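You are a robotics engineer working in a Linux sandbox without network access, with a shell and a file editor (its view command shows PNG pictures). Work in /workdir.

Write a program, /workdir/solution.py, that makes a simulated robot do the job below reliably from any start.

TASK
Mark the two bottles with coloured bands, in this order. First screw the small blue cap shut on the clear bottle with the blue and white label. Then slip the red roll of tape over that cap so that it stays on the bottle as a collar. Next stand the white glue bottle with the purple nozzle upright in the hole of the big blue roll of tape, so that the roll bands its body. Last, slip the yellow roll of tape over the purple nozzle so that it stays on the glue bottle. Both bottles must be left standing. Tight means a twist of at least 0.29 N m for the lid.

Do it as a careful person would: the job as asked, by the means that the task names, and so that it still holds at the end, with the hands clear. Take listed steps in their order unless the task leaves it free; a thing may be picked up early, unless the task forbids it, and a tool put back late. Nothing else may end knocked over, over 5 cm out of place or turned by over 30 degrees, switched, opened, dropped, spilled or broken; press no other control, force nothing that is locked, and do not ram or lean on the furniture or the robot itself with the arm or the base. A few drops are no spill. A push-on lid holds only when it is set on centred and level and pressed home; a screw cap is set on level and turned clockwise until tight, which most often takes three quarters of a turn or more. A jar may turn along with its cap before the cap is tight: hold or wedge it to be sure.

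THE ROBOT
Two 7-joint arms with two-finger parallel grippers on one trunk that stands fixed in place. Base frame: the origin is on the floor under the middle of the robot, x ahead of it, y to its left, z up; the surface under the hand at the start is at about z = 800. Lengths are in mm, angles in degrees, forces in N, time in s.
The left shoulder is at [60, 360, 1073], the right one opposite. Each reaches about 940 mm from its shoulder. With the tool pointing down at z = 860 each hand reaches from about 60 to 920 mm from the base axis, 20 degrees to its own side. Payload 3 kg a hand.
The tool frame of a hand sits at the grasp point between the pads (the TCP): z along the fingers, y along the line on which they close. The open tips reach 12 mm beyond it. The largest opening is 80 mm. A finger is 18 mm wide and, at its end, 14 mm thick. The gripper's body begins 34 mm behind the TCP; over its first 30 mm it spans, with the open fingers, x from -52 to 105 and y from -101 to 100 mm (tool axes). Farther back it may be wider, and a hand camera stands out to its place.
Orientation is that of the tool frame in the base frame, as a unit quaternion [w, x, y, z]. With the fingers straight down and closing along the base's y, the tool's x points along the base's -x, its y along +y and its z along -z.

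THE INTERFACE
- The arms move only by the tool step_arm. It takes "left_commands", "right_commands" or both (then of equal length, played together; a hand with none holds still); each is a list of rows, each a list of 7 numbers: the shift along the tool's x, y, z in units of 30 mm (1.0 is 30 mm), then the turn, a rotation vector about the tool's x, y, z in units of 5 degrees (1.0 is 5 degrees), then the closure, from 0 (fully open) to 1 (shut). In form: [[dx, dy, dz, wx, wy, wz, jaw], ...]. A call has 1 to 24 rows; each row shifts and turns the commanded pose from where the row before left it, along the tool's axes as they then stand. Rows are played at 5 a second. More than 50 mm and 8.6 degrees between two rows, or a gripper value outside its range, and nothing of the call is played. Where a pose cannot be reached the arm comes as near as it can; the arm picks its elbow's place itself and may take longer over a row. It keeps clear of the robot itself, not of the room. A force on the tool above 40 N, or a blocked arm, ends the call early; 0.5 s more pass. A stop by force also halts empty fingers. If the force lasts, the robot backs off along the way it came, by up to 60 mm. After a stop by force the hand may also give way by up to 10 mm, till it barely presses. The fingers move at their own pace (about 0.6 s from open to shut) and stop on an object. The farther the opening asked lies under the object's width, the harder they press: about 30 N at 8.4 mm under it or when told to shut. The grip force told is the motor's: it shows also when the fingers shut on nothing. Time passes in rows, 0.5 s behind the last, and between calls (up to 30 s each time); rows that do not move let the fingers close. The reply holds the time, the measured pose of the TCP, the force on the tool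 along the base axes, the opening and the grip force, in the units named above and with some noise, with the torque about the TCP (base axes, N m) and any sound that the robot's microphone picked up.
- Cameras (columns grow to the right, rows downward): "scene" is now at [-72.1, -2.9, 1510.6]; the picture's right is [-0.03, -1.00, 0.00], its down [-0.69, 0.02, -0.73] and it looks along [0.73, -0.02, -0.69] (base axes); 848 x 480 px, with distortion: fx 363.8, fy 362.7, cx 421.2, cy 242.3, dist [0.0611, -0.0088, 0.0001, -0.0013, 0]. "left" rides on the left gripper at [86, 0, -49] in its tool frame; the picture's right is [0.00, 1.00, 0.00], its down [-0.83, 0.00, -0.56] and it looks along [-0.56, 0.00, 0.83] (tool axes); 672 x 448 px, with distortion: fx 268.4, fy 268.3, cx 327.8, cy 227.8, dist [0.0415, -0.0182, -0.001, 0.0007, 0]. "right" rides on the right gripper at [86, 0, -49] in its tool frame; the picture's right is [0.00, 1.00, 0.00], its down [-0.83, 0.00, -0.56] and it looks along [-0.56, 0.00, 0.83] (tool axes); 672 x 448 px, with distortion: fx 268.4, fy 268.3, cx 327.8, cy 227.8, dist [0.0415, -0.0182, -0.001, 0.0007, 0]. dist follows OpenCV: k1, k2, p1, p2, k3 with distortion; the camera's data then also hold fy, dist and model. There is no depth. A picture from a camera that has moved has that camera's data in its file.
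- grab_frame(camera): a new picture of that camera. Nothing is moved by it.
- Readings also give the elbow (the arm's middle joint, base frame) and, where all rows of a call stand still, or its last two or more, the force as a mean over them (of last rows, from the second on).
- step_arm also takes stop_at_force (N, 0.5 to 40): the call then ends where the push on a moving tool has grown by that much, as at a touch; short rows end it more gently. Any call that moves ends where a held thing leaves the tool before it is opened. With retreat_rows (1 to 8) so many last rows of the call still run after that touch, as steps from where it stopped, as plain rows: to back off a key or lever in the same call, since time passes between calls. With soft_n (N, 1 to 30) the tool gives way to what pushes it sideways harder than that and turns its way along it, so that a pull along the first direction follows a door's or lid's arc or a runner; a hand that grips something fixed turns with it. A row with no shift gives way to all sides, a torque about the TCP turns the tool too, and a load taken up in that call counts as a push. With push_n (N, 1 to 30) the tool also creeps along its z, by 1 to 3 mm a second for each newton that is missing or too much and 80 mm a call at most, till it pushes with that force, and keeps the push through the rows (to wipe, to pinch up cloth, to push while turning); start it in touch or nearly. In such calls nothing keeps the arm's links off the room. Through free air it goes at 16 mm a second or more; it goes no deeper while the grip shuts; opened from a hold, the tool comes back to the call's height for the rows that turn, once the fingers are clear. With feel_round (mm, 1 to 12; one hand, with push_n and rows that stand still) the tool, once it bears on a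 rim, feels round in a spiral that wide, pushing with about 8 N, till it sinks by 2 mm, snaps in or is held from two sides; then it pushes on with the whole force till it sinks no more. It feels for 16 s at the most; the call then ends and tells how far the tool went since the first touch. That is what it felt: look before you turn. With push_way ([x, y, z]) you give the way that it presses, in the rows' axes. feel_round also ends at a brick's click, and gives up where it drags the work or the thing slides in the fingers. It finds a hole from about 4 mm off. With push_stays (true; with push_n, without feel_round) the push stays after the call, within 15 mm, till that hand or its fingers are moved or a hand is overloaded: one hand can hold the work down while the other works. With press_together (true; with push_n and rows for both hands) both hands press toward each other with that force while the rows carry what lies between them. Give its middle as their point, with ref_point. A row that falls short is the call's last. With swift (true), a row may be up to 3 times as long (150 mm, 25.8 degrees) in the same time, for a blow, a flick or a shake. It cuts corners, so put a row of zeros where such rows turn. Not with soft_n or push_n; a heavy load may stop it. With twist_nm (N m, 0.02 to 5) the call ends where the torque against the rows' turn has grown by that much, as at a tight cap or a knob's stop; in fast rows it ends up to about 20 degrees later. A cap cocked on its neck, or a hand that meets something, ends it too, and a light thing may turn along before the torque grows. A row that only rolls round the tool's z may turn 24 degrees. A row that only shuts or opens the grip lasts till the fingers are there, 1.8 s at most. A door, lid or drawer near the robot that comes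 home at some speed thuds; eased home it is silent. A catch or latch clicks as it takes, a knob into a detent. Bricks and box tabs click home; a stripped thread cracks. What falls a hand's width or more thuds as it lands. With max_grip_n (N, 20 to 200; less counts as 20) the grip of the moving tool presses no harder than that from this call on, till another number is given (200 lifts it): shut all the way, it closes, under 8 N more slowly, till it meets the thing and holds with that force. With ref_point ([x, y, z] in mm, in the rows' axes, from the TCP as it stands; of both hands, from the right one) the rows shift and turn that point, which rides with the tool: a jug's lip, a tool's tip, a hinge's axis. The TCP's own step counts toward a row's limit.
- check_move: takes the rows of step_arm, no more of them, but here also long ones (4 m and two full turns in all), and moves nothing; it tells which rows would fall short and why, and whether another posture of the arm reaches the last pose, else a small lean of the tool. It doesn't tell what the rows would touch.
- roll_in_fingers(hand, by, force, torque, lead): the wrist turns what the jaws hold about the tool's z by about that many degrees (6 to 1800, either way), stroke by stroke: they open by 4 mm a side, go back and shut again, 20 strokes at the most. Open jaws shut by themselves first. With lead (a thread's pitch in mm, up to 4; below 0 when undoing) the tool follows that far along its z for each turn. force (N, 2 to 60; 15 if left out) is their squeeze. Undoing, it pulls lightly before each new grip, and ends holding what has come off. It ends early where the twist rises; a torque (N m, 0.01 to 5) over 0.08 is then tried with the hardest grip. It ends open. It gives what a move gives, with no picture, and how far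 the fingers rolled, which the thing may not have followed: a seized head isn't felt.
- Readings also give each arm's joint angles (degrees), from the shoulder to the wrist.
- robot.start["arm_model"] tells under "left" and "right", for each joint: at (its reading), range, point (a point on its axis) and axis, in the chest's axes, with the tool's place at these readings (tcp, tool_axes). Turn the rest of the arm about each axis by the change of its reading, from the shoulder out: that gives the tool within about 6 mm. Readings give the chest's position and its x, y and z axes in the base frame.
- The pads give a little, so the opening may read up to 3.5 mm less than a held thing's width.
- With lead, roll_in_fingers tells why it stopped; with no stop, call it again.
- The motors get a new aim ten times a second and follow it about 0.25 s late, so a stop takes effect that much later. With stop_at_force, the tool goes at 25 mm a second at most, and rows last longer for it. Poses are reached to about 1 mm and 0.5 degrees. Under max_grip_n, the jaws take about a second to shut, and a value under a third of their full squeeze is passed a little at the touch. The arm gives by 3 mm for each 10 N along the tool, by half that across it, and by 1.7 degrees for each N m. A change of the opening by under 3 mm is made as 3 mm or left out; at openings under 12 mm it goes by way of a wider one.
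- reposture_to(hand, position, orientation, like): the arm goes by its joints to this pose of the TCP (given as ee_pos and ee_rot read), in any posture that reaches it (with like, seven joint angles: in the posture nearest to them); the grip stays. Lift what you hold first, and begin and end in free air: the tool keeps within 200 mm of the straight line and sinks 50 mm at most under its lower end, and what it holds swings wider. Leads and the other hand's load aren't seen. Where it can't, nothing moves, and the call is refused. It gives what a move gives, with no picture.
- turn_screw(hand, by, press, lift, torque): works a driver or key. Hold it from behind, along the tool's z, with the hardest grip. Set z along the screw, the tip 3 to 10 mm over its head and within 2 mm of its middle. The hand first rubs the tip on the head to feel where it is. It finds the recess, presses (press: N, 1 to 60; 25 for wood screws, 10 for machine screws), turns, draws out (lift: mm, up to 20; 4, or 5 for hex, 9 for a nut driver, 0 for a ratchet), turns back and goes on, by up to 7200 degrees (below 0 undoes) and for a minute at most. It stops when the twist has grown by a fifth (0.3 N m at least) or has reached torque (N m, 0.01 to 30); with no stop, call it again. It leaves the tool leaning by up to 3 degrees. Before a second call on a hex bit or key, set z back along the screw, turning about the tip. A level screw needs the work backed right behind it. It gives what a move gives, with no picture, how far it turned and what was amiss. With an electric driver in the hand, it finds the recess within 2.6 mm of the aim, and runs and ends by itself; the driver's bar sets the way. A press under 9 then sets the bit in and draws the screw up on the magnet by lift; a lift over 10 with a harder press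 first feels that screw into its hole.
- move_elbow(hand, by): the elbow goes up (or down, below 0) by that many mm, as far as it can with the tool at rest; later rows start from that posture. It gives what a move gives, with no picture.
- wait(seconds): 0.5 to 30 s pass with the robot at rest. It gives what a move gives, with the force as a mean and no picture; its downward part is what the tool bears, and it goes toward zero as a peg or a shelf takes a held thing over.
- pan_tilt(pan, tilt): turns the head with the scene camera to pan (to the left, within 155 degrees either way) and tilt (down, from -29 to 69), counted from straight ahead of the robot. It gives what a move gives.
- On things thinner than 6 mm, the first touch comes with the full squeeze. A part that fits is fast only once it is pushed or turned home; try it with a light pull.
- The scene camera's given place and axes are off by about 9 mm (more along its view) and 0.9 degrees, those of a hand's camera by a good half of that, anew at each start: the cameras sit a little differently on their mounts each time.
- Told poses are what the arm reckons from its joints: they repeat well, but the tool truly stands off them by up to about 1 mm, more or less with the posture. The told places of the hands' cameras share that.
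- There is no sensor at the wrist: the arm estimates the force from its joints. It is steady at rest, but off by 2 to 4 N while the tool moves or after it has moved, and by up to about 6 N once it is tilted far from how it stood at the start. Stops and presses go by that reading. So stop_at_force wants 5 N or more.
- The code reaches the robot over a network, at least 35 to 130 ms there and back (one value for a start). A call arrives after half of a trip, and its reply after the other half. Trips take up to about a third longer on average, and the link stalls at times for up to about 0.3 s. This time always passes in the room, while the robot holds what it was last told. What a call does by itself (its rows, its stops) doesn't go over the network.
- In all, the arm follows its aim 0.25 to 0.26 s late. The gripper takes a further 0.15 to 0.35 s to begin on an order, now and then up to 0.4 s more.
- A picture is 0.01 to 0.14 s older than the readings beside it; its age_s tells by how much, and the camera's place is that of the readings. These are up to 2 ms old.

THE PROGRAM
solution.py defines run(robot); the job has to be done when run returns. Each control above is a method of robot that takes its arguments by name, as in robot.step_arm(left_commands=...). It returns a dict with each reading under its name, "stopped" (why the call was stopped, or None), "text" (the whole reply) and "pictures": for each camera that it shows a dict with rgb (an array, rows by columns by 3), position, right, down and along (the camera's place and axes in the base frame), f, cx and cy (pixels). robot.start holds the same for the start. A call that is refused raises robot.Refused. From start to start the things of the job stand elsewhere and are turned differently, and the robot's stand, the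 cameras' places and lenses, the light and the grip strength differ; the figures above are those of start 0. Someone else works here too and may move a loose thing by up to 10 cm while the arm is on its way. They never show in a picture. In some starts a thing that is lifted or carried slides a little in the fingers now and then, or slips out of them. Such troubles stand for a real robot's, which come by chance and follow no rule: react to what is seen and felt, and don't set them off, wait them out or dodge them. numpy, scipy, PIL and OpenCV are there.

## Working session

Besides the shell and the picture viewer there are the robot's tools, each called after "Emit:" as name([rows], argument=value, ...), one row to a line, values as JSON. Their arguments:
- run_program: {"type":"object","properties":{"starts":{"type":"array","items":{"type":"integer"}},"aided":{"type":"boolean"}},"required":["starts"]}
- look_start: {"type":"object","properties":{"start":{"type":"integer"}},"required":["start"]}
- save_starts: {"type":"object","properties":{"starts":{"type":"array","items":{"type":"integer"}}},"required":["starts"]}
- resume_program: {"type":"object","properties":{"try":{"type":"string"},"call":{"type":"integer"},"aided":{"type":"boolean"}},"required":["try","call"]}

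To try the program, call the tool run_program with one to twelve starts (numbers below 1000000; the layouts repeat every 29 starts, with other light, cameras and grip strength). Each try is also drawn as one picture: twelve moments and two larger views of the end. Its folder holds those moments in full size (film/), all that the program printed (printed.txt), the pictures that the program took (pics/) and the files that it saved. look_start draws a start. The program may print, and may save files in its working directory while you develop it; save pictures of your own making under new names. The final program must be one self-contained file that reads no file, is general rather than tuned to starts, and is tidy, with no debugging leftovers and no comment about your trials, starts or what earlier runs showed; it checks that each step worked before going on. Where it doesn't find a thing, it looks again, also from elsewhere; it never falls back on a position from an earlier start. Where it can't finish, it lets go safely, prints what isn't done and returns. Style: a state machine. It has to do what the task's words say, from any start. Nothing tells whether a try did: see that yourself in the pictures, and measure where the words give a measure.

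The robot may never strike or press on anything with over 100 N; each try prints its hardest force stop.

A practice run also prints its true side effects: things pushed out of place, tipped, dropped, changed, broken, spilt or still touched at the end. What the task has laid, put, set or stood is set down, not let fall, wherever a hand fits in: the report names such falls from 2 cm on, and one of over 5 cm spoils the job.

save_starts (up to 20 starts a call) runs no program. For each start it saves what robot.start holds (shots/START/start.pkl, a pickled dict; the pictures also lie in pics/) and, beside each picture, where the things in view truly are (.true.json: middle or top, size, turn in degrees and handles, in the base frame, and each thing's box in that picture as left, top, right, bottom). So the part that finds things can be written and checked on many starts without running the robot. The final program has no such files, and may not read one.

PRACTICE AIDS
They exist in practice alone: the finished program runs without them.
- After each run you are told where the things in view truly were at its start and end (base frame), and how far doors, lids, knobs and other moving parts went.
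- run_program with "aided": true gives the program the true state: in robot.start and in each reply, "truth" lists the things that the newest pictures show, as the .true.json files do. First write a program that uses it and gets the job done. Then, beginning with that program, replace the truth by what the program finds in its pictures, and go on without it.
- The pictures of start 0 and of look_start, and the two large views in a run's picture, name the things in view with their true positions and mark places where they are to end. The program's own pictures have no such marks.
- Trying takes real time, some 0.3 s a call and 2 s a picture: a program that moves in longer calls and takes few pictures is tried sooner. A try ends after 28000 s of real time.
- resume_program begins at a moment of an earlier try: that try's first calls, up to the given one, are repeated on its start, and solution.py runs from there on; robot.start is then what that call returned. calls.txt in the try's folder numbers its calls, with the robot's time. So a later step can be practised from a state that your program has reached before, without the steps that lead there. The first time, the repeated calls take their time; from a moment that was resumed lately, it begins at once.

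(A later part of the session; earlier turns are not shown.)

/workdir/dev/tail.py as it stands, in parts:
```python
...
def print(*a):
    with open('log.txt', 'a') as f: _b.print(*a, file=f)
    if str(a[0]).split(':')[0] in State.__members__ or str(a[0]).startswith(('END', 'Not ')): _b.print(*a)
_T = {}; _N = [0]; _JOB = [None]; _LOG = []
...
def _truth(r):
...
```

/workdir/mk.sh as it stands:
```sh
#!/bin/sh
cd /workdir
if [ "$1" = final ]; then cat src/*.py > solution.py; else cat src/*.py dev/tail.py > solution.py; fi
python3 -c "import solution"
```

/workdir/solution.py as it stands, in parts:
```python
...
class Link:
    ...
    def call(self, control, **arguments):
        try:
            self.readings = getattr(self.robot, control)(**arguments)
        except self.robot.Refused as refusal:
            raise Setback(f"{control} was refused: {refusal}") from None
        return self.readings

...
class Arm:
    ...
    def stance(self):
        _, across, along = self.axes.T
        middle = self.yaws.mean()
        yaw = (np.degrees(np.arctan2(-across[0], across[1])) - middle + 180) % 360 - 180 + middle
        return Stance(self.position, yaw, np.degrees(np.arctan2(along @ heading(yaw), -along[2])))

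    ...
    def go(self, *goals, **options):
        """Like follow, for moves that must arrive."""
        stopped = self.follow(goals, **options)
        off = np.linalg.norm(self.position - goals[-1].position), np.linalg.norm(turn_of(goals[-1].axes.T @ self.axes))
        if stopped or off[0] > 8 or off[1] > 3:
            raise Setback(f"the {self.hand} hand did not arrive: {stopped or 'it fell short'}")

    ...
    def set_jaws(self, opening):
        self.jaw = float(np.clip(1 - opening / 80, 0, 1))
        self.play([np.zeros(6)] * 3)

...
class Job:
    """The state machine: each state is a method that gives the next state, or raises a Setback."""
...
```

View /workdir/v/a.png

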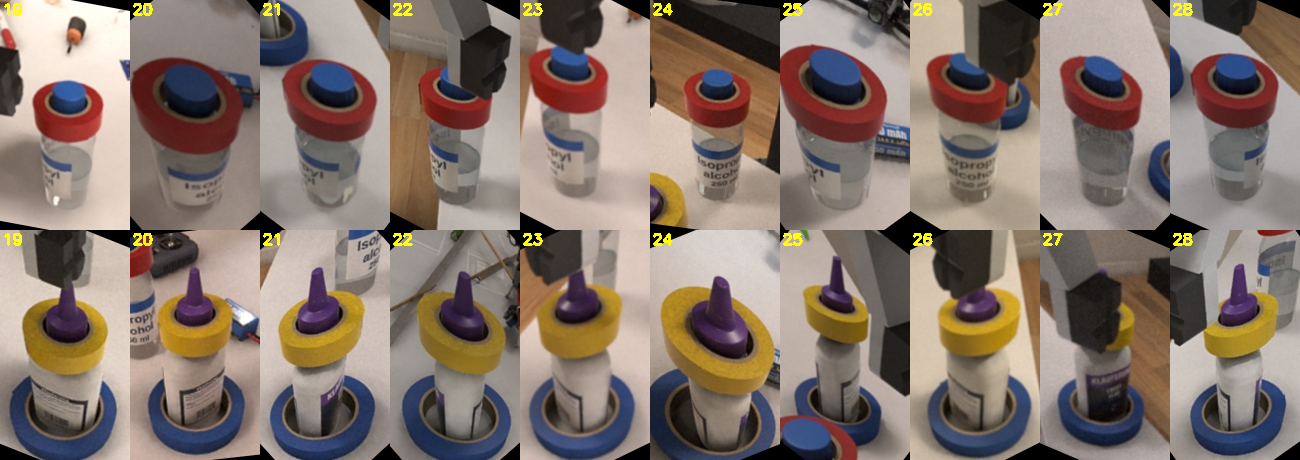

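```bash
cd /workdir && cp solution.py /tmp/final_040.py && cat > dev/scen.py <<'E'
def run(robot):
    job = _JOB[0] = Job(robot); _truth(robot.start)
    turner, holder = sorted(job.arms, key=lambda a: a.stance.lean); about = turner.position
    def twist():
        job.link.call("wait", seconds=0.6); return (turner.twist(about) - holder.twist(about)) / 2
    rel = lambda: round((_T['cap']['yaw'] - _T['bottle']['yaw']) % 360) if 'cap' in _T and 'bottle' in _T else -1
    zero = twist(); turner.set_jaws(0); out = [f"{twist() - zero:.2f}@{rel()}"]
    for _ in range(14):
        turner.go(replace(turner.stance, yaw=turner.stance.yaw + 1.5), turn=4); out.append(f"{twist() - zero:.2f}@{rel()}")
    _b.print('UNDO', ' '.join(out))
E
cat src/*.py dev/tail.py dev/scen.py > solution.py && python3 -c "import solution"
python3 - <<'E'
for r in [f'040_start{s}' for s in range(19,29)]+['039_start73']:
    w=[int(l.split()[0]) for l in open(f'/workdir/runs/{r}/calls.txt') if l.split()[-1]=='wait']
    print(r,[b+1 for a,b in zip(w,w[1:]) if b-a<=3][-1],end='; ')
E
```

```text
040_start19 113; 040_start20 136; 040_start21 115; 040_start22 117; 040_start23 114; 040_start24 118; 040_start25 138; 040_start26 126; 040_start27 196; 040_start28 121; 039_start73 164; 
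```

Emit:
resume_program(try="040_start19", call=113, aided=true)

```text
start 19: the program ran to its end; ended at 244 s after 31 calls; force stops 0; side effects: alcohol is still touched; alcohol/cap is still touched; picture: runs/041_start19/film.png
truly, at the start (base frame, mm): alcohol bottle middle [700.0, 261.0, 874.0], turned -91.0 degrees; insulating tape middle [674.0, 478.0, 809.0], turned 42.0 degrees; glue bottle middle [788.0, -130.0, 887.0], turned -168.0 degrees; masking tape middle [669.0, 2.0, 812.0], turned -112.0 degrees; insulating tape middle [689.0, -379.0, 809.0], turned -97.0 degrees; lid middle [670.0, 200.0, 808.0], turned -90.0 degrees
truly, at the end (base frame, mm): alcohol bottle middle [699.0, 262.0, 874.0], turned -97.0 degrees; insulating tape middle [674.0, 478.0, 809.0], turned 42.0 degrees; glue bottle middle [788.0, -130.0, 887.0], turned -168.0 degrees; masking tape middle [669.0, 2.0, 812.0], turned -112.0 degrees; lid middle [699.0, 263.0, 944.0], turned 134.0 degrees; arming switch middle [879.0, 320.0, 840.0], slid to 0.0 (shut 0.0, open 10.0); pitch stick middle [923.0, 317.0, 851.0], turned to 0.0 degrees (shut -26.0, open 26.0); beeper switch middle [879.0, 410.0, 840.0], slid to 0.0 (shut 0.0, open 10.0); radio transmitter middle [919.0, 360.0, 818.0], turned -90.0 degrees; flight battery middle [885.0, 100.0, 814.0], turned -90.0 degrees; radio power switch middle [927.0, 365.0, 840.0], slid to 0.0 (shut 0.0, open 10.0); throttle stick middle [914.0, 403.0, 849.0], turned to -26.0 degrees (shut -26.0, open 26.0); circuit board middle [865.0, 530.0, 804.0], turned -90.0 degrees; blue battery plug middle [885.0, -28.0, 804.0], turned 0.0 degrees; stubby screwdriver middle [760.0, 620.0, 816.0], turned -110.0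 degrees; insulating tape middle [1000.0, 500.0, 809.0], turned -90.0 degrees
truly, parts that move: arming switch slides from 0 (shut) to 10 (open) mm: 0 at the start, 0 to 0 on the way, 0 at the end; beeper switch slides from 0 (shut) to 10 (open) mm: 0 at the start, 0 to 0 on the way, 0 at the end; pitch stick turns from -26 (shut) to 26 (open) degrees: 0 at the start, 0 to 0 on the way, 0 at the end; throttle stick turns from -26 (shut) to 26 (open) degrees: -26 at the start, -26 to -26 on the way, -26 at the end; radio power switch slides from 0 (shut) to 10 (open) mm: 0 at the start, 0 to 0 on the way, 0 at the end; flight camera turns from 0 (shut) to 50 (open) degrees: 17 at the start, 17 to 17 on the way, 17 at the end; tail tricopter motor turns from 0 (shut) to 360 (open) degrees: -0 at the start, -0 to -0 on the way, -0 at the end; right tricopter motor turns from 0 (shut) to 360 (open) degrees: -0 at the start, -0 to -0 on the way, -0 at the end
UNDO 0.04@211 -0.24@212 -0.39@212 -0.39@214 -0.43@215 -0.52@217 -0.50@218 -0.40@220 -0.36@221 -0.33@223 -0.34@224 -0.27@227 -0.27@228 -0.25@230 -0.21@231
```

Emit:
resume_program(try="039_start73", call=164, aided=true)

```text
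start 73: the program ran to its end; ended at 325 s after 31 calls; force stops 0; side effects: alcohol was pushed out of place; alcohol is still touched; alcohol/cap is still touched; picture: runs/042_start73/film.png
truly, at the start (base frame, mm): alcohol bottle middle [791.0, 171.0, 874.0], turned -122.0 degrees; insulating tape middle [670.0, 382.0, 809.0], turned -30.0 degrees; glue bottle middle [850.0, -262.0, 887.0], turned 61.0 degrees; masking tape middle [797.0, 36.0, 812.0], turned 84.0 degrees; insulating tape middle [724.0, -342.0, 809.0], turned 146.0 degrees; lid middle [720.0, 250.0, 808.0], turned -90.0 degrees
truly, at the end (base frame, mm): alcohol bottle middle [728.0, 144.0, 874.0], turned -134.0 degrees; insulating tape middle [670.0, 382.0, 809.0], turned -30.0 degrees; glue bottle middle [850.0, -262.0, 887.0], turned 61.0 degrees; masking tape middle [797.0, 36.0, 812.0], turned 84.0 degrees; insulating tape middle [724.0, -342.0, 809.0], turned 146.0 degrees; lid middle [729.0, 144.0, 944.0], turned -17.0 degrees; flight battery middle [935.0, 150.0, 814.0], turned -90.0 degrees; red lead of the blue battery middle [946.0, 74.0, 804.0]; blue battery plug middle [935.0, 21.0, 804.0], turned 0.0 degrees; black lead of the blue battery middle [956.0, 75.0, 803.0]; arming switch middle [929.0, 370.0, 840.0], slid to 0.0 (shut 0.0, open 10.0); pitch stick middle [973.0, 367.0, 851.0], turned to 0.0 degrees (shut -26.0, open 26.0); radio transmitter middle [969.0, 410.0, 818.0], turned -90.0 degrees; radio power switch middle [977.0, 415.0, 840.0], slid to 0.0 (shut 0.0, open 10.0); beeper switch middle [929.0, 460.0, 840.0], slid to 0.0 (shut 0.0, open 10.0); front left propeller middle [1109.0, 57.0, 835.0], turned -90.0 degrees
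truly, parts that move: arming switch slides from 0 (shut) to 10 (open) mm: 0 at the start, 0 to 0 on the way, 0 at the end; pitch stick turns from -26 (shut) to 26 (open) degrees: 0 at the start, 0 to 0 on the way, 0 at the end; beeper switch slides from 0 (shut) to 10 (open) mm: 0 at the start, 0 to 0 on the way, 0 at the end; throttle stick turns from -26 (shut) to 26 (open) degrees: -26 at the start, -26 to -26 on the way, -26 at the end; radio power switch slides from 0 (shut) to 10 (open) mm: 0 at the start, 0 to 0 on the way, 0 at the end; tail tricopter motor turns from 0 (shut) to 360 (open) degrees: -0 at the start, -0 to -0 on the way, -0 at the end; right tricopter motor turns from 0 (shut) to 360 (open) degrees: -0 at the start, -0 to -0 on the way, -0 at the end; left tricopter motor turns from 0 (shut) to 360 (open) degrees: -0 at the start, -0 to -0 on the way, -0 at the end
UNDO 0.04@116 -0.31@117 -0.41@117 -0.34@117 -0.32@117 -0.38@117 -0.44@117 -0.33@117 -0.43@117 -0.35@117 -0.34@117 -0.32@117 -0.27@117 -0.28@117 -0.32@117
```

Emit:
resume_program(try="040_start20", call=136, aided=true)

```text
start 20: the program ran to its end; ended at 260 s after 31 calls; force stops 0; side effects: alcohol was pushed out of place; alcohol is still touched; alcohol/cap is still touched; picture: runs/043_start20/film.png
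truly, at the start (base frame, mm): alcohol bottle middle [800.0, 149.0, 874.0], turned -33.0 degrees; insulating tape middle [805.0, 334.0, 809.0], turned -145.0 degrees; glue bottle middle [798.0, -175.0, 887.0], turned -180.0 degrees; masking tape middle [787.0, 3.0, 812.0], turned 72.0 degrees; insulating tape middle [799.0, -406.0, 809.0], turned -125.0 degrees; lid middle [720.0, 200.0, 808.0], turned -90.0 degrees
truly, at the end (base frame, mm): alcohol bottle middle [692.0, 81.0, 874.0], turned -33.0 degrees; insulating tape middle [805.0, 334.0, 809.0], turned -145.0 degrees; glue bottle middle [798.0, -175.0, 887.0], turned -180.0 degrees; masking tape middle [787.0, 3.0, 812.0], turned 72.0 degrees; insulating tape middle [799.0, -406.0, 809.0], turned -125.0 degrees; lid middle [692.0, 81.0, 944.0], turned 61.0 degrees; flight battery middle [935.0, 100.0, 814.0], turned -90.0 degrees; red lead of the blue battery middle [946.0, 25.0, 804.0]; black lead of the blue battery middle [956.0, 25.0, 803.0]; arming switch middle [929.0, 320.0, 840.0], slid to 0.0 (shut 0.0, open 10.0); pitch stick middle [973.0, 317.0, 851.0], turned to 0.0 degrees (shut -26.0, open 26.0); radio transmitter middle [969.0, 360.0, 818.0], turned -90.0 degrees; radio power switch middle [977.0, 365.0, 840.0], slid to 0.0 (shut 0.0, open 10.0); beeper switch middle [929.0, 410.0, 840.0], slid to 0.0 (shut 0.0, open 10.0); front left propeller middle [1109.0, 7.0, 835.0], turned -90.0 degrees; front left motor middle [1109.0, 7.0, 827.0], turned to -0.0 degrees (shut 0.0, open 360.0)
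truly, parts that move: arming switch slides from 0 (shut) to 10 (open) mm: 0 at the start, 0 to 0 on the way, 0 at the end; beeper switch slides from 0 (shut) to 10 (open) mm: 0 at the start, 0 to 0 on the way, 0 at the end; pitch stick turns from -26 (shut) to 26 (open) degrees: 0 at the start, 0 to 0 on the way, 0 at the end; throttle stick turns from -26 (shut) to 26 (open) degrees: -26 at the start, -26 to -26 on the way, -26 at the end; radio power switch slides from 0 (shut) to 10 (open) mm: 0 at the start, 0 to 0 on the way, 0 at the end; tail tricopter motor turns from 0 (shut) to 360 (open) degrees: -0 at the start, -0 to -0 on the way, -0 at the end; right tricopter motor turns from 0 (shut) to 360 (open) degrees: -0 at the start, -0 to -0 on the way, -0 at the end; left tricopter motor turns from 0 (shut) to 360 (open) degrees: -0 at the start, -0 to -0 on the way, -0 at the end
UNDO 0.06@78 -0.42@79 -0.44@78 -0.43@79 -0.66@78 -0.61@80 -0.59@81 -0.54@82 -0.55@84 -0.50@85 -0.51@87 -0.50@88 -0.46@90 -0.42@91 -0.43@94
```

Emit:
resume_program(try="040_start21", call=115, aided=true)

```text
start 21: the program ran to its end; ended at 227 s after 31 calls; force stops 0; side effects: alcohol is still touched; alcohol/cap is still touched; picture: runs/044_start21/film.png
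truly, at the start (base frame, mm): alcohol bottle middle [793.0, 146.0, 874.0], turned 86.0 degrees; insulating tape middle [703.0, 226.0, 809.0], turned 67.0 degrees; glue bottle middle [835.0, -263.0, 887.0], turned 72.0 degrees; masking tape middle [799.0, -107.0, 812.0], turned 26.0 degrees; insulating tape middle [844.0, -584.0, 809.0], turned 93.0 degrees; lid middle [720.0, 150.0, 808.0], turned -90.0 degrees
truly, at the end (base frame, mm): alcohol bottle middle [792.0, 144.0, 874.0], turned 79.0 degrees; insulating tape middle [703.0, 226.0, 809.0], turned 67.0 degrees; glue bottle middle [835.0, -263.0, 887.0], turned 72.0 degrees; masking tape middle [799.0, -107.0, 812.0], turned 26.0 degrees; insulating tape middle [844.0, -584.0, 809.0], turned 93.0 degrees; lid middle [792.0, 144.0, 944.0], turned 24.0 degrees; flight battery middle [935.0, 50.0, 814.0], turned -90.0 degrees; arming switch middle [929.0, 270.0, 840.0], slid to 0.0 (shut 0.0, open 10.0); pitch stick middle [973.0, 267.0, 851.0], turned to 0.0 degrees (shut -26.0, open 26.0); red lead of the blue battery middle [946.0, -25.0, 804.0]; black lead of the blue battery middle [956.0, -25.0, 803.0]; radio transmitter middle [969.0, 310.0, 818.0], turned -90.0 degrees; radio power switch middle [977.0, 315.0, 840.0], slid to 0.0 (shut 0.0, open 10.0); beeper switch middle [929.0, 360.0, 840.0], slid to 0.0 (shut 0.0, open 10.0); blue battery plug middle [935.0, -78.0, 804.0], turned 0.0 degrees; throttle stick middle [964.0, 353.0, 849.0], turned to -26.0 degrees (shut -26.0, open 26.0)
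truly, parts that move: beeper switch slides from 0 (shut) to 10 (open) mm: 0 at the start, 0 to 0 on the way, 0 at the end; arming switch slides from 0 (shut) to 10 (open) mm: 0 at the start, 0 to 0 on the way, 0 at the end; throttle stick turns from -26 (shut) to 26 (open) degrees: -26 at the start, -26 to -26 on the way, -26 at the end; pitch stick turns from -26 (shut) to 26 (open) degrees: 0 at the start, 0 to 0 on the way, 0 at the end; radio power switch slides from 0 (shut) to 10 (open) mm: 0 at the start, 0 to 0 on the way, 0 at the end; tail tricopter motor turns from 0 (shut) to 360 (open) degrees: -0 at the start, -0 to -0 on the way, -0 at the end; right tricopter motor turns from 0 (shut) to 360 (open) degrees: -0 at the start, -0 to -0 on the way, -0 at the end
UNDO -0.02@290 -0.40@290 -0.55@290 -0.50@290 -0.51@290 -0.47@291 -0.51@293 -0.54@294 -0.57@296 -0.50@297 -0.46@299 -0.40@300 -0.32@302 -0.28@304 -0.23@305
```

Emit:
resume_program(try="040_start22", call=117, aided=true)

```text
start 22: the program ran to its end; ended at 229 s after 31 calls; force stops 0; side effects: alcohol is still touched; alcohol/cap is still touched; picture: runs/045_start22/film.png
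truly, at the start (base frame, mm): alcohol bottle middle [650.0, 74.0, 874.0], turned -89.0 degrees; insulating tape middle [705.0, 356.0, 809.0], turned -64.0 degrees; glue bottle middle [767.0, -227.0, 887.0], turned 157.0 degrees; masking tape middle [851.0, -104.0, 812.0], turned 98.0 degrees; insulating tape middle [816.0, -383.0, 809.0], turned 100.0 degrees; lid middle [720.0, 200.0, 808.0], turned -90.0 degrees
truly, at the end (base frame, mm): alcohol bottle middle [651.0, 72.0, 874.0], turned -92.0 degrees; insulating tape middle [705.0, 356.0, 809.0], turned -64.0 degrees; glue bottle middle [767.0, -227.0, 887.0], turned 157.0 degrees; masking tape middle [851.0, -104.0, 812.0], turned 98.0 degrees; insulating tape middle [816.0, -383.0, 809.0], turned 100.0 degrees; lid middle [652.0, 71.0, 944.0], turned 53.0 degrees; flight battery middle [935.0, 100.0, 814.0], turned -90.0 degrees; red lead of the blue battery middle [946.0, 25.0, 804.0]; black lead of the blue battery middle [956.0, 25.0, 803.0]; arming switch middle [929.0, 320.0, 840.0], slid to 0.0 (shut 0.0, open 10.0); pitch stick middle [973.0, 317.0, 851.0], turned to 0.0 degrees (shut -26.0, open 26.0); radio transmitter middle [969.0, 360.0, 818.0], turned -90.0 degrees; beeper switch middle [929.0, 410.0, 840.0], slid to 0.0 (shut 0.0, open 10.0); radio power switch middle [977.0, 365.0, 840.0], slid to 0.0 (shut 0.0, open 10.0)
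truly, parts that move: arming switch slides from 0 (shut) to 10 (open) mm: 0 at the start, 0 to 0 on the way, 0 at the end; beeper switch slides from 0 (shut) to 10 (open) mm: 0 at the start, 0 to 0 on the way, 0 at the end; pitch stick turns from -26 (shut) to 26 (open) degrees: 0 at the start, 0 to 0 on the way, 0 at the end; throttle stick turns from -26 (shut) to 26 (open) degrees: -26 at the start, -26 to -26 on the way, -26 at the end; radio power switch slides from 0 (shut) to 10 (open) mm: 0 at the start, 0 to 0 on the way, 0 at the end; tail tricopter motor turns from 0 (shut) to 360 (open) degrees: -0 at the start, -0 to -0 on the way, -0 at the end; right tricopter motor turns from 0 (shut) to 360 (open) degrees: -0 at the start, -0 to -0 on the way, -0 at the end; left tricopter motor turns from 0 (shut) to 360 (open) degrees: -0 at the start, -0 to -0 on the way, -0 at the end
UNDO -0.01@125 -0.26@125 -0.44@125 -0.51@126 -0.53@128 -0.48@130 -0.40@131 -0.32@132 -0.26@134 -0.18@137 -0.28@138 -0.17@140 -0.17@142 -0.09@143 -0.07@145
```

Emit:
resume_program(try="040_start23", call=114, aided=true)

```text
start 23: the program ran to its end; ended at 237 s after 31 calls; force stops 0; side effects: alcohol is still touched; alcohol/cap is still touched; picture: runs/046_start23/film.png
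truly, at the start (base frame, mm): alcohol bottle middle [649.0, 75.0, 874.0], turned -63.0 degrees; insulating tape middle [741.0, 454.0, 809.0], turned -36.0 degrees; glue bottle middle [720.0, -297.0, 887.0], turned 135.0 degrees; masking tape middle [741.0, -127.0, 812.0], turned 20.0 degrees; insulating tape middle [800.0, -416.0, 809.0], turned 52.0 degrees; lid middle [670.0, 150.0, 808.0], turned -90.0 degrees; arming switch middle [879.0, 270.0, 840.0], slid to 0.0 (shut 0.0, open 10.0); beeper switch middle [879.0, 360.0, 840.0], slid to 0.0 (shut 0.0, open 10.0)
truly, at the end (base frame, mm): alcohol bottle middle [651.0, 76.0, 874.0], turned -74.0 degrees; insulating tape middle [741.0, 454.0, 809.0], turned -36.0 degrees; glue bottle middle [720.0, -297.0, 887.0], turned 135.0 degrees; masking tape middle [741.0, -127.0, 812.0], turned 20.0 degrees; insulating tape middle [800.0, -416.0, 809.0], turned 52.0 degrees; lid middle [651.0, 75.0, 944.0], turned -74.0 degrees; flight battery middle [885.0, 50.0, 814.0], turned -90.0 degrees; red lead of the blue battery middle [896.0, -26.0, 804.0]; black lead of the blue battery middle [906.0, -25.0, 803.0]; blue battery plug middle [885.0, -79.0, 804.0], turned 0.0 degrees; arming switch middle [879.0, 270.0, 840.0], slid to 0.0 (shut 0.0, open 10.0); pitch stick middle [923.0, 267.0, 851.0], turned to 0.0 degrees (shut -26.0, open 26.0); radio transmitter middle [919.0, 310.0, 818.0], turned -90.0 degrees; beeper switch middle [879.0, 360.0, 840.0], slid to 0.0 (shut 0.0, open 10.0); radio power switch middle [927.0, 315.0, 840.0], slid to 0.0 (shut 0.0, open 10.0); throttle stick middle [914.0, 353.0, 849.0], turned to -26.0 degrees (shut -26.0, open 26.0)
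truly, parts that move: arming switch slides from 0 (shut) to 10 (open) mm: 0 at the start, 0 to 0 on the way, 0 at the end; beeper switch slides from 0 (shut) to 10 (open) mm: 0 at the start, 0 to 0 on the way, 0 at the end; throttle stick turns from -26 (shut) to 26 (open) degrees: -26 at the start, -26 to -26 on the way, -26 at the end; pitch stick turns from -26 (shut) to 26 (open) degrees: 0 at the start, 0 to 0 on the way, 0 at the end; radio power switch slides from 0 (shut) to 10 (open) mm: 0 at the start, 0 to 0 on the way, 0 at the end; board holder thumbscrew turns from 0 (shut) to 300 (open) degrees: 300 at the start, 300 to 300 on the way, 300 at the end; tail tricopter motor turns from 0 (shut) to 360 (open) degrees: -0 at the start, -0 to -0 on the way, -0 at the end; right tricopter motor turns from 0 (shut) to 360 (open) degrees: -0 at the start, -0 to -0 on the way, -0 at the end
UNDO 0.06@339 -0.25@340 -0.44@341 -0.25@343 -0.26@344 -0.23@346 -0.21@348 -0.19@349 -0.16@350 -0.26@352 -0.11@354 -0.11@355 -0.15@357 -0.09@358 -0.18@0
```

Emit:
resume_program(try="040_start24", call=118, aided=true)

```text
start 24: the program ran to its end; ended at 228 s after 31 calls; force stops 0; side effects: alcohol is still touched; alcohol/cap is still touched; picture: runs/047_start24/film.png
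truly, at the start (base frame, mm): alcohol bottle middle [654.0, 149.0, 874.0], turned 155.0 degrees; insulating tape middle [637.0, 533.0, 809.0], turned -66.0 degrees; glue bottle middle [732.0, -102.0, 887.0], turned -87.0 degrees; masking tape middle [790.0, 194.0, 812.0], turned 95.0 degrees; insulating tape middle [716.0, -425.0, 809.0], turned -96.0 degrees; lid middle [670.0, 250.0, 808.0], turned -90.0 degrees; right tricopter motor middle [960.0, -179.0, 822.0], turned to -0.0 degrees (shut 0.0, open 360.0); blue battery plug middle [885.0, 21.0, 804.0], turned 0.0 degrees; tail tricopter motor middle [927.0, -433.0, 866.0], turned to -0.0 degrees (shut 0.0, open 360.0)
truly, at the end (base frame, mm): alcohol bottle middle [654.0, 148.0, 874.0], turned 152.0 degrees; insulating tape middle [637.0, 533.0, 809.0], turned -66.0 degrees; glue bottle middle [732.0, -102.0, 887.0], turned -87.0 degrees; masking tape middle [790.0, 194.0, 812.0], turned 95.0 degrees; lid middle [654.0, 148.0, 944.0], turned 15.0 degrees; flight battery middle [885.0, 150.0, 814.0], turned -90.0 degrees; red lead of the blue battery middle [896.0, 74.0, 804.0]; black lead of the blue battery middle [906.0, 75.0, 803.0]; blue battery plug middle [885.0, 21.0, 804.0], turned 0.0 degrees; arming switch middle [879.0, 370.0, 840.0], slid to 0.0 (shut 0.0, open 10.0); pitch stick middle [923.0, 367.0, 851.0], turned to 0.0 degrees (shut -26.0, open 26.0); radio transmitter middle [919.0, 410.0, 818.0], turned -90.0 degrees; radio power switch middle [927.0, 415.0, 840.0], slid to 0.0 (shut 0.0, open 10.0); beeper switch middle [879.0, 460.0, 840.0], slid to 0.0 (shut 0.0, open 10.0); throttle stick middle [914.0, 453.0, 849.0], turned to -26.0 degrees (shut -26.0, open 26.0); thin bamboo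 skewer middle [999.0, -55.0, 809.0], turned 131.0 degrees
truly, parts that move: right tricopter motor turns from 0 (shut) to 360 (open) degrees: -0 at the start, -0 to -0 on the way, -0 at the end; tail tricopter motor turns from 0 (shut) to 360 (open) degrees: -0 at the start, -0 to -0 on the way, -0 at the end; arming switch slides from 0 (shut) to 10 (open) mm: 0 at the start, 0 to 0 on the way, 0 at the end; beeper switch slides from 0 (shut) to 10 (open) mm: 0 at the start, 0 to 0 on the way, 0 at the end; pitch stick turns from -26 (shut) to 26 (open) degrees: 0 at the start, 0 to 0 on the way, 0 at the end; throttle stick turns from -26 (shut) to 26 (open) degrees: -26 at the start, -26 to -26 on the way, -26 at the end; radio power switch slides from 0 (shut) to 10 (open) mm: 0 at the start, 0 to 0 on the way, 0 at the end; front left motor turns from 0 (shut) to 360 (open) degrees: -0 at the start, -0 to -0 on the way, -0 at the end
UNDO 0.01@220 -0.40@220 -0.50@221 -0.40@220 -0.42@220 -0.34@220 -0.42@220 -0.37@220 -0.36@220 -0.44@220 -0.39@220 -0.46@221 -0.57@221 -0.56@222 -0.60@223
```

Emit:
resume_program(try="040_start25", call=138, aided=true)

```text
start 25: the program ran to its end; ended at 278 s after 31 calls; force stops 0; side effects: alcohol was pushed out of place; alcohol is still touched; alcohol/cap is still touched; picture: runs/048_start25/film.png
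truly, at the start (base frame, mm): alcohol bottle middle [819.0, 162.0, 874.0], turned -178.0 degrees; insulating tape middle [798.0, 413.0, 809.0], turned 130.0 degrees; glue bottle middle [762.0, -266.0, 887.0], turned 50.0 degrees; masking tape middle [740.0, -26.0, 812.0], turned -95.0 degrees; insulating tape middle [829.0, -452.0, 809.0], turned 157.0 degrees; lid middle [670.0, 200.0, 808.0], turned -90.0 degrees
truly, at the end (base frame, mm): alcohol bottle middle [641.0, 43.0, 874.0], turned 179.0 degrees; insulating tape middle [798.0, 413.0, 809.0], turned 130.0 degrees; glue bottle middle [762.0, -266.0, 887.0], turned 50.0 degrees; masking tape middle [740.0, -26.0, 812.0], turned -95.0 degrees; insulating tape middle [829.0, -452.0, 809.0], turned 157.0 degrees; lid middle [640.0, 43.0, 944.0], turned -3.0 degrees; flight battery middle [885.0, 100.0, 814.0], turned -90.0 degrees; blue battery plug middle [885.0, -29.0, 804.0], turned 0.0 degrees; red lead of the blue battery middle [896.0, 24.0, 804.0]; black lead of the blue battery middle [906.0, 25.0, 803.0]; arming switch middle [879.0, 320.0, 840.0], slid to 0.0 (shut 0.0, open 10.0); pitch stick middle [923.0, 317.0, 851.0], turned to 0.0 degrees (shut -26.0, open 26.0); right tricopter motor middle [960.0, -229.0, 822.0], turned to -0.0 degrees (shut 0.0, open 360.0); front left propeller middle [1059.0, 7.0, 835.0], turned -90.0 degrees; front left motor middle [1059.0, 7.0, 827.0], turned to -0.0 degrees (shut 0.0, open 360.0); radio transmitter middle [919.0, 360.0, 818.0], turned -90.0 degrees
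truly, parts that move: arming switch slides from 0 (shut) to 10 (open) mm: 0 at the start, 0 to 0 on the way, 0 at the end; beeper switch slides from 0 (shut) to 10 (open) mm: 0 at the start, 0 to 0 on the way, 0 at the end; pitch stick turns from -26 (shut) to 26 (open) degrees: 0 at the start, 0 to 0 on the way, 0 at the end; throttle stick turns from -26 (shut) to 26 (open) degrees: -26 at the start, -26 to -26 on the way, -26 at the end; radio power switch slides from 0 (shut) to 10 (open) mm: 0 at the start, 0 to 0 on the way, 0 at the end; flight camera turns from 0 (shut) to 50 (open) degrees: 17 at the start, 17 to 17 on the way, 17 at the end; tail tricopter motor turns from 0 (shut) to 360 (open) degrees: -0 at the start, -0 to -0 on the way, -0 at the end; right tricopter motor turns from 0 (shut) to 360 (open) degrees: -0 at the start, -0 to -0 on the way, -0 at the end
UNDO -0.02@178 -0.26@178 -0.18@178 -0.38@178 -0.37@178 -0.44@178 -0.48@179 -0.42@179 -0.35@178 -0.40@178 -0.38@178 -0.36@178 -0.36@178 -0.43@178 -0.46@178
```

Emit:
resume_program(try="040_start26", call=126, aided=true)

```text
start 26: the program ran to its end; ended at 245 s after 31 calls; force stops 0; side effects: alcohol is still touched; alcohol/cap is still touched; picture: runs/049_start26/film.png
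truly, at the start (base frame, mm): alcohol bottle middle [749.0, 90.0, 874.0], turned 167.0 degrees; insulating tape middle [769.0, 271.0, 809.0], turned 131.0 degrees; glue bottle middle [800.0, -293.0, 887.0], turned -38.0 degrees; masking tape middle [653.0, -52.0, 812.0], turned 47.0 degrees; insulating tape middle [663.0, -426.0, 809.0], turned -127.0 degrees; lid middle [670.0, 200.0, 808.0], turned -90.0 degrees
truly, at the end (base frame, mm): alcohol bottle middle [750.0, 89.0, 874.0], turned 165.0 degrees; insulating tape middle [769.0, 271.0, 809.0], turned 131.0 degrees; glue bottle middle [800.0, -293.0, 887.0], turned -38.0 degrees; masking tape middle [653.0, -52.0, 812.0], turned 47.0 degrees; insulating tape middle [663.0, -426.0, 809.0], turned -127.0 degrees; lid middle [750.0, 89.0, 944.0], turned -61.0 degrees; flight battery middle [885.0, 100.0, 814.0], turned -90.0 degrees; red lead of the blue battery middle [896.0, 25.0, 804.0]; black lead of the blue battery middle [906.0, 25.0, 803.0]; blue battery plug middle [885.0, -28.0, 804.0], turned 0.0 degrees; arming switch middle [879.0, 320.0, 840.0], slid to 0.0 (shut 0.0, open 10.0); pitch stick middle [923.0, 317.0, 851.0], turned to 0.0 degrees (shut -26.0, open 26.0); thin bamboo skewer middle [999.0, -104.0, 809.0], turned 131.0 degrees; flight camera middle [1068.0, 107.0, 842.0], turned to 17.0 degrees (shut 0.0, open 50.0); front left propeller middle [1059.0, 7.0, 835.0], turned -90.0 degrees; front left motor middle [1059.0, 7.0, 827.0], turned to -0.0 degrees (shut 0.0, open 360.0)
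truly, parts that move: arming switch slides from 0 (shut) to 10 (open) mm: 0 at the start, 0 to 0 on the way, 0 at the end; beeper switch slides from 0 (shut) to 10 (open) mm: 0 at the start, 0 to 0 on the way, 0 at the end; pitch stick turns from -26 (shut) to 26 (open) degrees: 0 at the start, 0 to 0 on the way, 0 at the end; throttle stick turns from -26 (shut) to 26 (open) degrees: -26 at the start, -26 to -26 on the way, -26 at the end; radio power switch slides from 0 (shut) to 10 (open) mm: 0 at the start, 0 to 0 on the way, 0 at the end; flight camera turns from 0 (shut) to 50 (open) degrees: 17 at the start, 17 to 17 on the way, 17 at the end; tail tricopter motor turns from 0 (shut) to 360 (open) degrees: -0 at the start, -0 to -0 on the way, -0 at the end; right tricopter motor turns from 0 (shut) to 360 (open) degrees: -0 at the start, -0 to -0 on the way, -0 at the end
UNDO -0.00@134 -0.28@134 -0.37@134 -0.26@134 -0.50@134 -0.46@134 -0.40@134 -0.43@134 -0.44@134 -0.40@134 -0.38@134 -0.38@134 -0.28@134 -0.35@134 -0.23@134
```

Emit:
resume_program(try="040_start27", call=196, aided=true)

```text
start 27: the program ran to its end; ended at 382 s after 31 calls; force stops 0; side effects: alcohol was pushed out of place; alcohol is still touched; alcohol/cap is still touched; picture: runs/050_start27/film.png
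truly, at the start (base frame, mm): alcohol bottle middle [800.0, 76.0, 874.0], turned -22.0 degrees; insulating tape middle [765.0, 274.0, 809.0], turned 10.0 degrees; glue bottle middle [789.0, -208.0, 887.0], turned -162.0 degrees; masking tape middle [683.0, 55.0, 812.0], turned -7.0 degrees; insulating tape middle [825.0, -417.0, 809.0], turned 115.0 degrees; lid middle [720.0, 150.0, 808.0], turned -90.0 degrees
truly, at the end (base frame, mm): alcohol bottle middle [770.0, -17.0, 875.0], turned -29.0 degrees; insulating tape middle [765.0, 274.0, 809.0], turned 10.0 degrees; glue bottle middle [789.0, -208.0, 887.0], turned -162.0 degrees; masking tape middle [683.0, 55.0, 812.0], turned -7.0 degrees; insulating tape middle [825.0, -417.0, 809.0], turned 115.0 degrees; lid middle [770.0, -15.0, 944.0], turned 124.0 degrees; flight battery middle [935.0, 50.0, 814.0], turned -90.0 degrees; blue battery plug middle [935.0, -79.0, 804.0], turned 0.0 degrees; red lead of the blue battery middle [946.0, -26.0, 804.0]; black lead of the blue battery middle [956.0, -25.0, 803.0]; arming switch middle [929.0, 270.0, 840.0], slid to 0.0 (shut 0.0, open 10.0); front left propeller middle [1109.0, -43.0, 835.0], turned -90.0 degrees; front left motor middle [1109.0, -43.0, 827.0], turned to -0.0 degrees (shut 0.0, open 360.0); pitch stick middle [973.0, 267.0, 851.0], turned to 0.0 degrees (shut -26.0, open 26.0); flight camera middle [1118.0, 57.0, 842.0], turned to 17.0 degrees (shut 0.0, open 50.0); right tricopter motor middle [1010.0, -279.0, 822.0], turned to -0.0 degrees (shut 0.0, open 360.0)
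truly, parts that move: beeper switch slides from 0 (shut) to 10 (open) mm: 0 at the start, 0 to 0 on the way, 0 at the end; arming switch slides from 0 (shut) to 10 (open) mm: 0 at the start, 0 to 0 on the way, 0 at the end; throttle stick turns from -26 (shut) to 26 (open) degrees: -26 at the start, -26 to -26 on the way, -26 at the end; pitch stick turns from -26 (shut) to 26 (open) degrees: 0 at the start, 0 to 0 on the way, 0 at the end; radio power switch slides from 0 (shut) to 10 (open) mm: 0 at the start, 0 to 0 on the way, 0 at the end; tail tricopter motor turns from 0 (shut) to 360 (open) degrees: -0 at the start, -0 to -0 on the way, -0 at the end; right tricopter motor turns from 0 (shut) to 360 (open) degrees: -0 at the start, -0 to -0 on the way, -0 at the end; flight camera turns from 0 (shut) to 50 (open) degrees: 17 at the start, 17 to 17 on the way, 17 at the end
UNDO -0.01@146 -0.29@147 -0.34@147 -0.36@146 -0.25@147 -0.25@147 -0.24@147 -0.18@147 -0.22@147 -0.35@147 -0.36@147 -0.40@148 -0.31@150 -0.27@151 -0.29@153
```

Emit:
resume_program(try="040_start28", call=121, aided=true)

```text
start 28: the program ran to its end; ended at 245 s after 31 calls; force stops 0; side effects: alcohol is still touched; alcohol/cap is still touched; picture: runs/051_start28/film.png
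truly, at the start (base frame, mm): alcohol bottle middle [743.0, 147.0, 874.0], turned -103.0 degrees; insulating tape middle [757.0, 365.0, 809.0], turned 70.0 degrees; glue bottle middle [711.0, -229.0, 887.0], turned 121.0 degrees; masking tape middle [757.0, -60.0, 812.0], turned 123.0 degrees; insulating tape middle [713.0, -498.0, 809.0], turned 70.0 degrees; lid middle [670.0, 200.0, 808.0], turned -90.0 degrees; arming switch middle [879.0, 320.0, 840.0], slid to 0.0 (shut 0.0, open 10.0); pitch stick middle [923.0, 317.0, 851.0], turned to 0.0 degrees (shut -26.0, open 26.0); flight battery middle [885.0, 100.0, 814.0], turned -90.0 degrees; beeper switch middle [879.0, 410.0, 840.0], slid to 0.0 (shut 0.0, open 10.0); throttle stick middle [914.0, 403.0, 849.0], turned to -26.0 degrees (shut -26.0, open 26.0); radio power switch middle [927.0, 365.0, 840.0], slid to 0.0 (shut 0.0, open 10.0); radio transmitter middle [919.0, 360.0, 818.0], turned -90.0 degrees
truly, at the end (base frame, mm): alcohol bottle middle [744.0, 149.0, 874.0], turned -106.0 degrees; insulating tape middle [757.0, 365.0, 809.0], turned 70.0 degrees; glue bottle middle [711.0, -229.0, 887.0], turned 121.0 degrees; masking tape middle [757.0, -60.0, 812.0], turned 123.0 degrees; lid middle [744.0, 149.0, 944.0], turned 9.0 degrees; flight battery middle [885.0, 100.0, 814.0], turned -90.0 degrees; red lead of the blue battery middle [896.0, 24.0, 804.0]; black lead of the blue battery middle [906.0, 25.0, 803.0]; arming switch middle [879.0, 320.0, 840.0], slid to 0.0 (shut 0.0, open 10.0); blue battery plug middle [885.0, -29.0, 804.0], turned 0.0 degrees; pitch stick middle [923.0, 317.0, 851.0], turned to 0.0 degrees (shut -26.0, open 26.0); radio transmitter middle [919.0, 360.0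, 818.0], turned -90.0 degrees; radio power switch middle [927.0, 365.0, 840.0], slid to 0.0 (shut 0.0, open 10.0); beeper switch middle [879.0, 410.0, 840.0], slid to 0.0 (shut 0.0, open 10.0); throttle stick middle [914.0, 403.0, 849.0], turned to -26.0 degrees (shut -26.0, open 26.0); flight camera middle [1068.0, 107.0, 842.0], turned to 17.0 degrees (shut 0.0, open 50.0)
truly, parts that move: arming switch slides from 0 (shut) to 10 (open) mm: 0 at the start, 0 to 0 on the way, 0 at the end; pitch stick turns from -26 (shut) to 26 (open) degrees: 0 at the start, 0 to 0 on the way, 0 at the end; beeper switch slides from 0 (shut) to 10 (open) mm: 0 at the start, 0 to 0 on the way, 0 at the end; throttle stick turns from -26 (shut) to 26 (open) degrees: -26 at the start, -26 to -26 on the way, -26 at the end; radio power switch slides from 0 (shut) to 10 (open) mm: 0 at the start, 0 to 0 on the way, 0 at the end; flight camera turns from 0 (shut) to 50 (open) degrees: 17 at the start, 17 to 17 on the way, 17 at the end; tail tricopter motor turns from 0 (shut) to 360 (open) degrees: -0 at the start, -0 to -0 on the way, -0 at the end; right tricopter motor turns from 0 (shut) to 360 (open) degrees: -0 at the start, -0 to -0 on the way, -0 at the end
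UNDO 0.06@103 -0.25@103 -0.42@104 -0.38@104 -0.42@104 -0.45@104 -0.29@104 -0.28@104 -0.54@106 -0.48@107 -0.37@109 -0.41@110 -0.46@112 -0.38@113 -0.29@115
```

```bash
cd /workdir && ./mk.sh final && md5sum solution.py /tmp/final_040.py
```

```text
38c66808f6823050819ad4fd8119174b  solution.py
38c66808f6823050819ad4fd8119174b  /tmp/final_040.py
```

```bash
cd /workdir && md5sum solution.py /tmp/final_040.py && wc -l solution.py && python3 -m py_compile solution.py && echo compiled && grep -nE "truth|open\(|pickle|imwrite|\.save\(|np\.load" solution.py; ls runs | tail -25
```

```text
38c66808f6823050819ad4fd8119174b  solution.py
38c66808f6823050819ad4fd8119174b  /tmp/final_040.py
1605 solution.py
compiled
039_start73
039_start74
039_start75
039_start76
040_start19
040_start20
040_start21
040_start22
040_start23
040_start24
040_start25
040_start26
040_start27
040_start28
041_start19
042_start73
043_start20
044_start21
045_start22
046_start23
047_start24
048_start25
049_start26
050_start27
051_start28
```

```bash
cd /workdir && for s in 23 27; do echo "=== $s"; ls runs/040_start$s; cat runs/040_start$s/printed.txt; done; for s in 19 20 21 22 24 25 26 28; do echo "=== $s"; cat runs/040_start$s/printed.txt; done
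```

```text
=== 23
calls.txt
film
film.png
pics
printed.txt
solution.py
PLACE: the left hand did not arrive: stopped in row 5 (left hand): the held thing left the tool; the commanded pose is now the measured one
=== 27
calls.txt
film
film.png
pics
printed.txt
solution.py
TURN: there is no free way for the left hand
=== 19
=== 20
=== 21
=== 22
=== 24
=== 25
=== 26
=== 28
```

View /workdir/runs/040_start23/film.png

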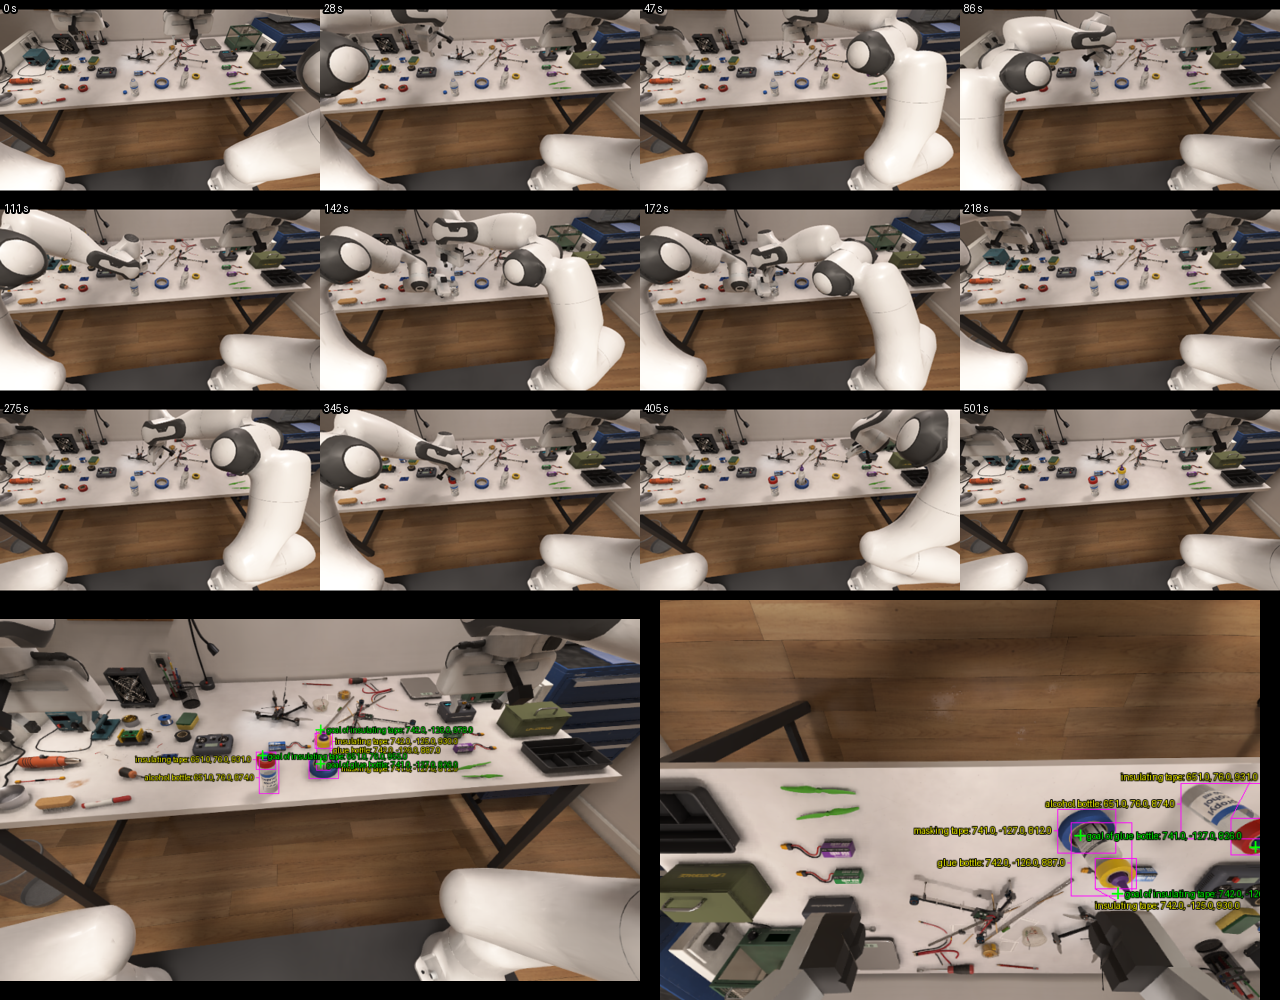

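```bash
cd /workdir && for s in 19 20 21 22 23 24 25 26 27 28; do echo "$s: $(wc -l < runs/040_start$s/calls.txt) calls; $(grep -ciE 'left the tool|thud|slip' runs/040_start$s/calls.txt) slip lines"; done; grep -niE "left the tool|thud|slip" runs/040_start*/calls.txt | cut -c1-300; head -5 runs/040_start23/calls.txt | cut -c1-300; ls runs/040_start23/film; ls runs/040_start23/pics | wc -l
```

```text
19: 227 calls; 0 slip lines
20: 273 calls; 0 slip lines
21: 247 calls; 0 slip lines
22: 244 calls; 0 slip lines
23: 298 calls; 0 slip lines
24: 269 calls; 0 slip lines
25: 288 calls; 0 slip lines
26: 256 calls; 0 slip lines
27: 346 calls; 0 slip lines
28: 239 calls; 0 slip lines
1 1.6 s reposture_to
2 3.3 s step_arm
3 3.4 s grab_frame
4 5.1 s step_arm
5 5.2 s grab_frame
00_0s.png
01_28s.png
02_47s.png
03_86s.png
04_111s.png
05_142s.png
06_172s.png
07_218s.png
08_275s.png
09_345s.png
10_405s.png
11_501s.png
182
```

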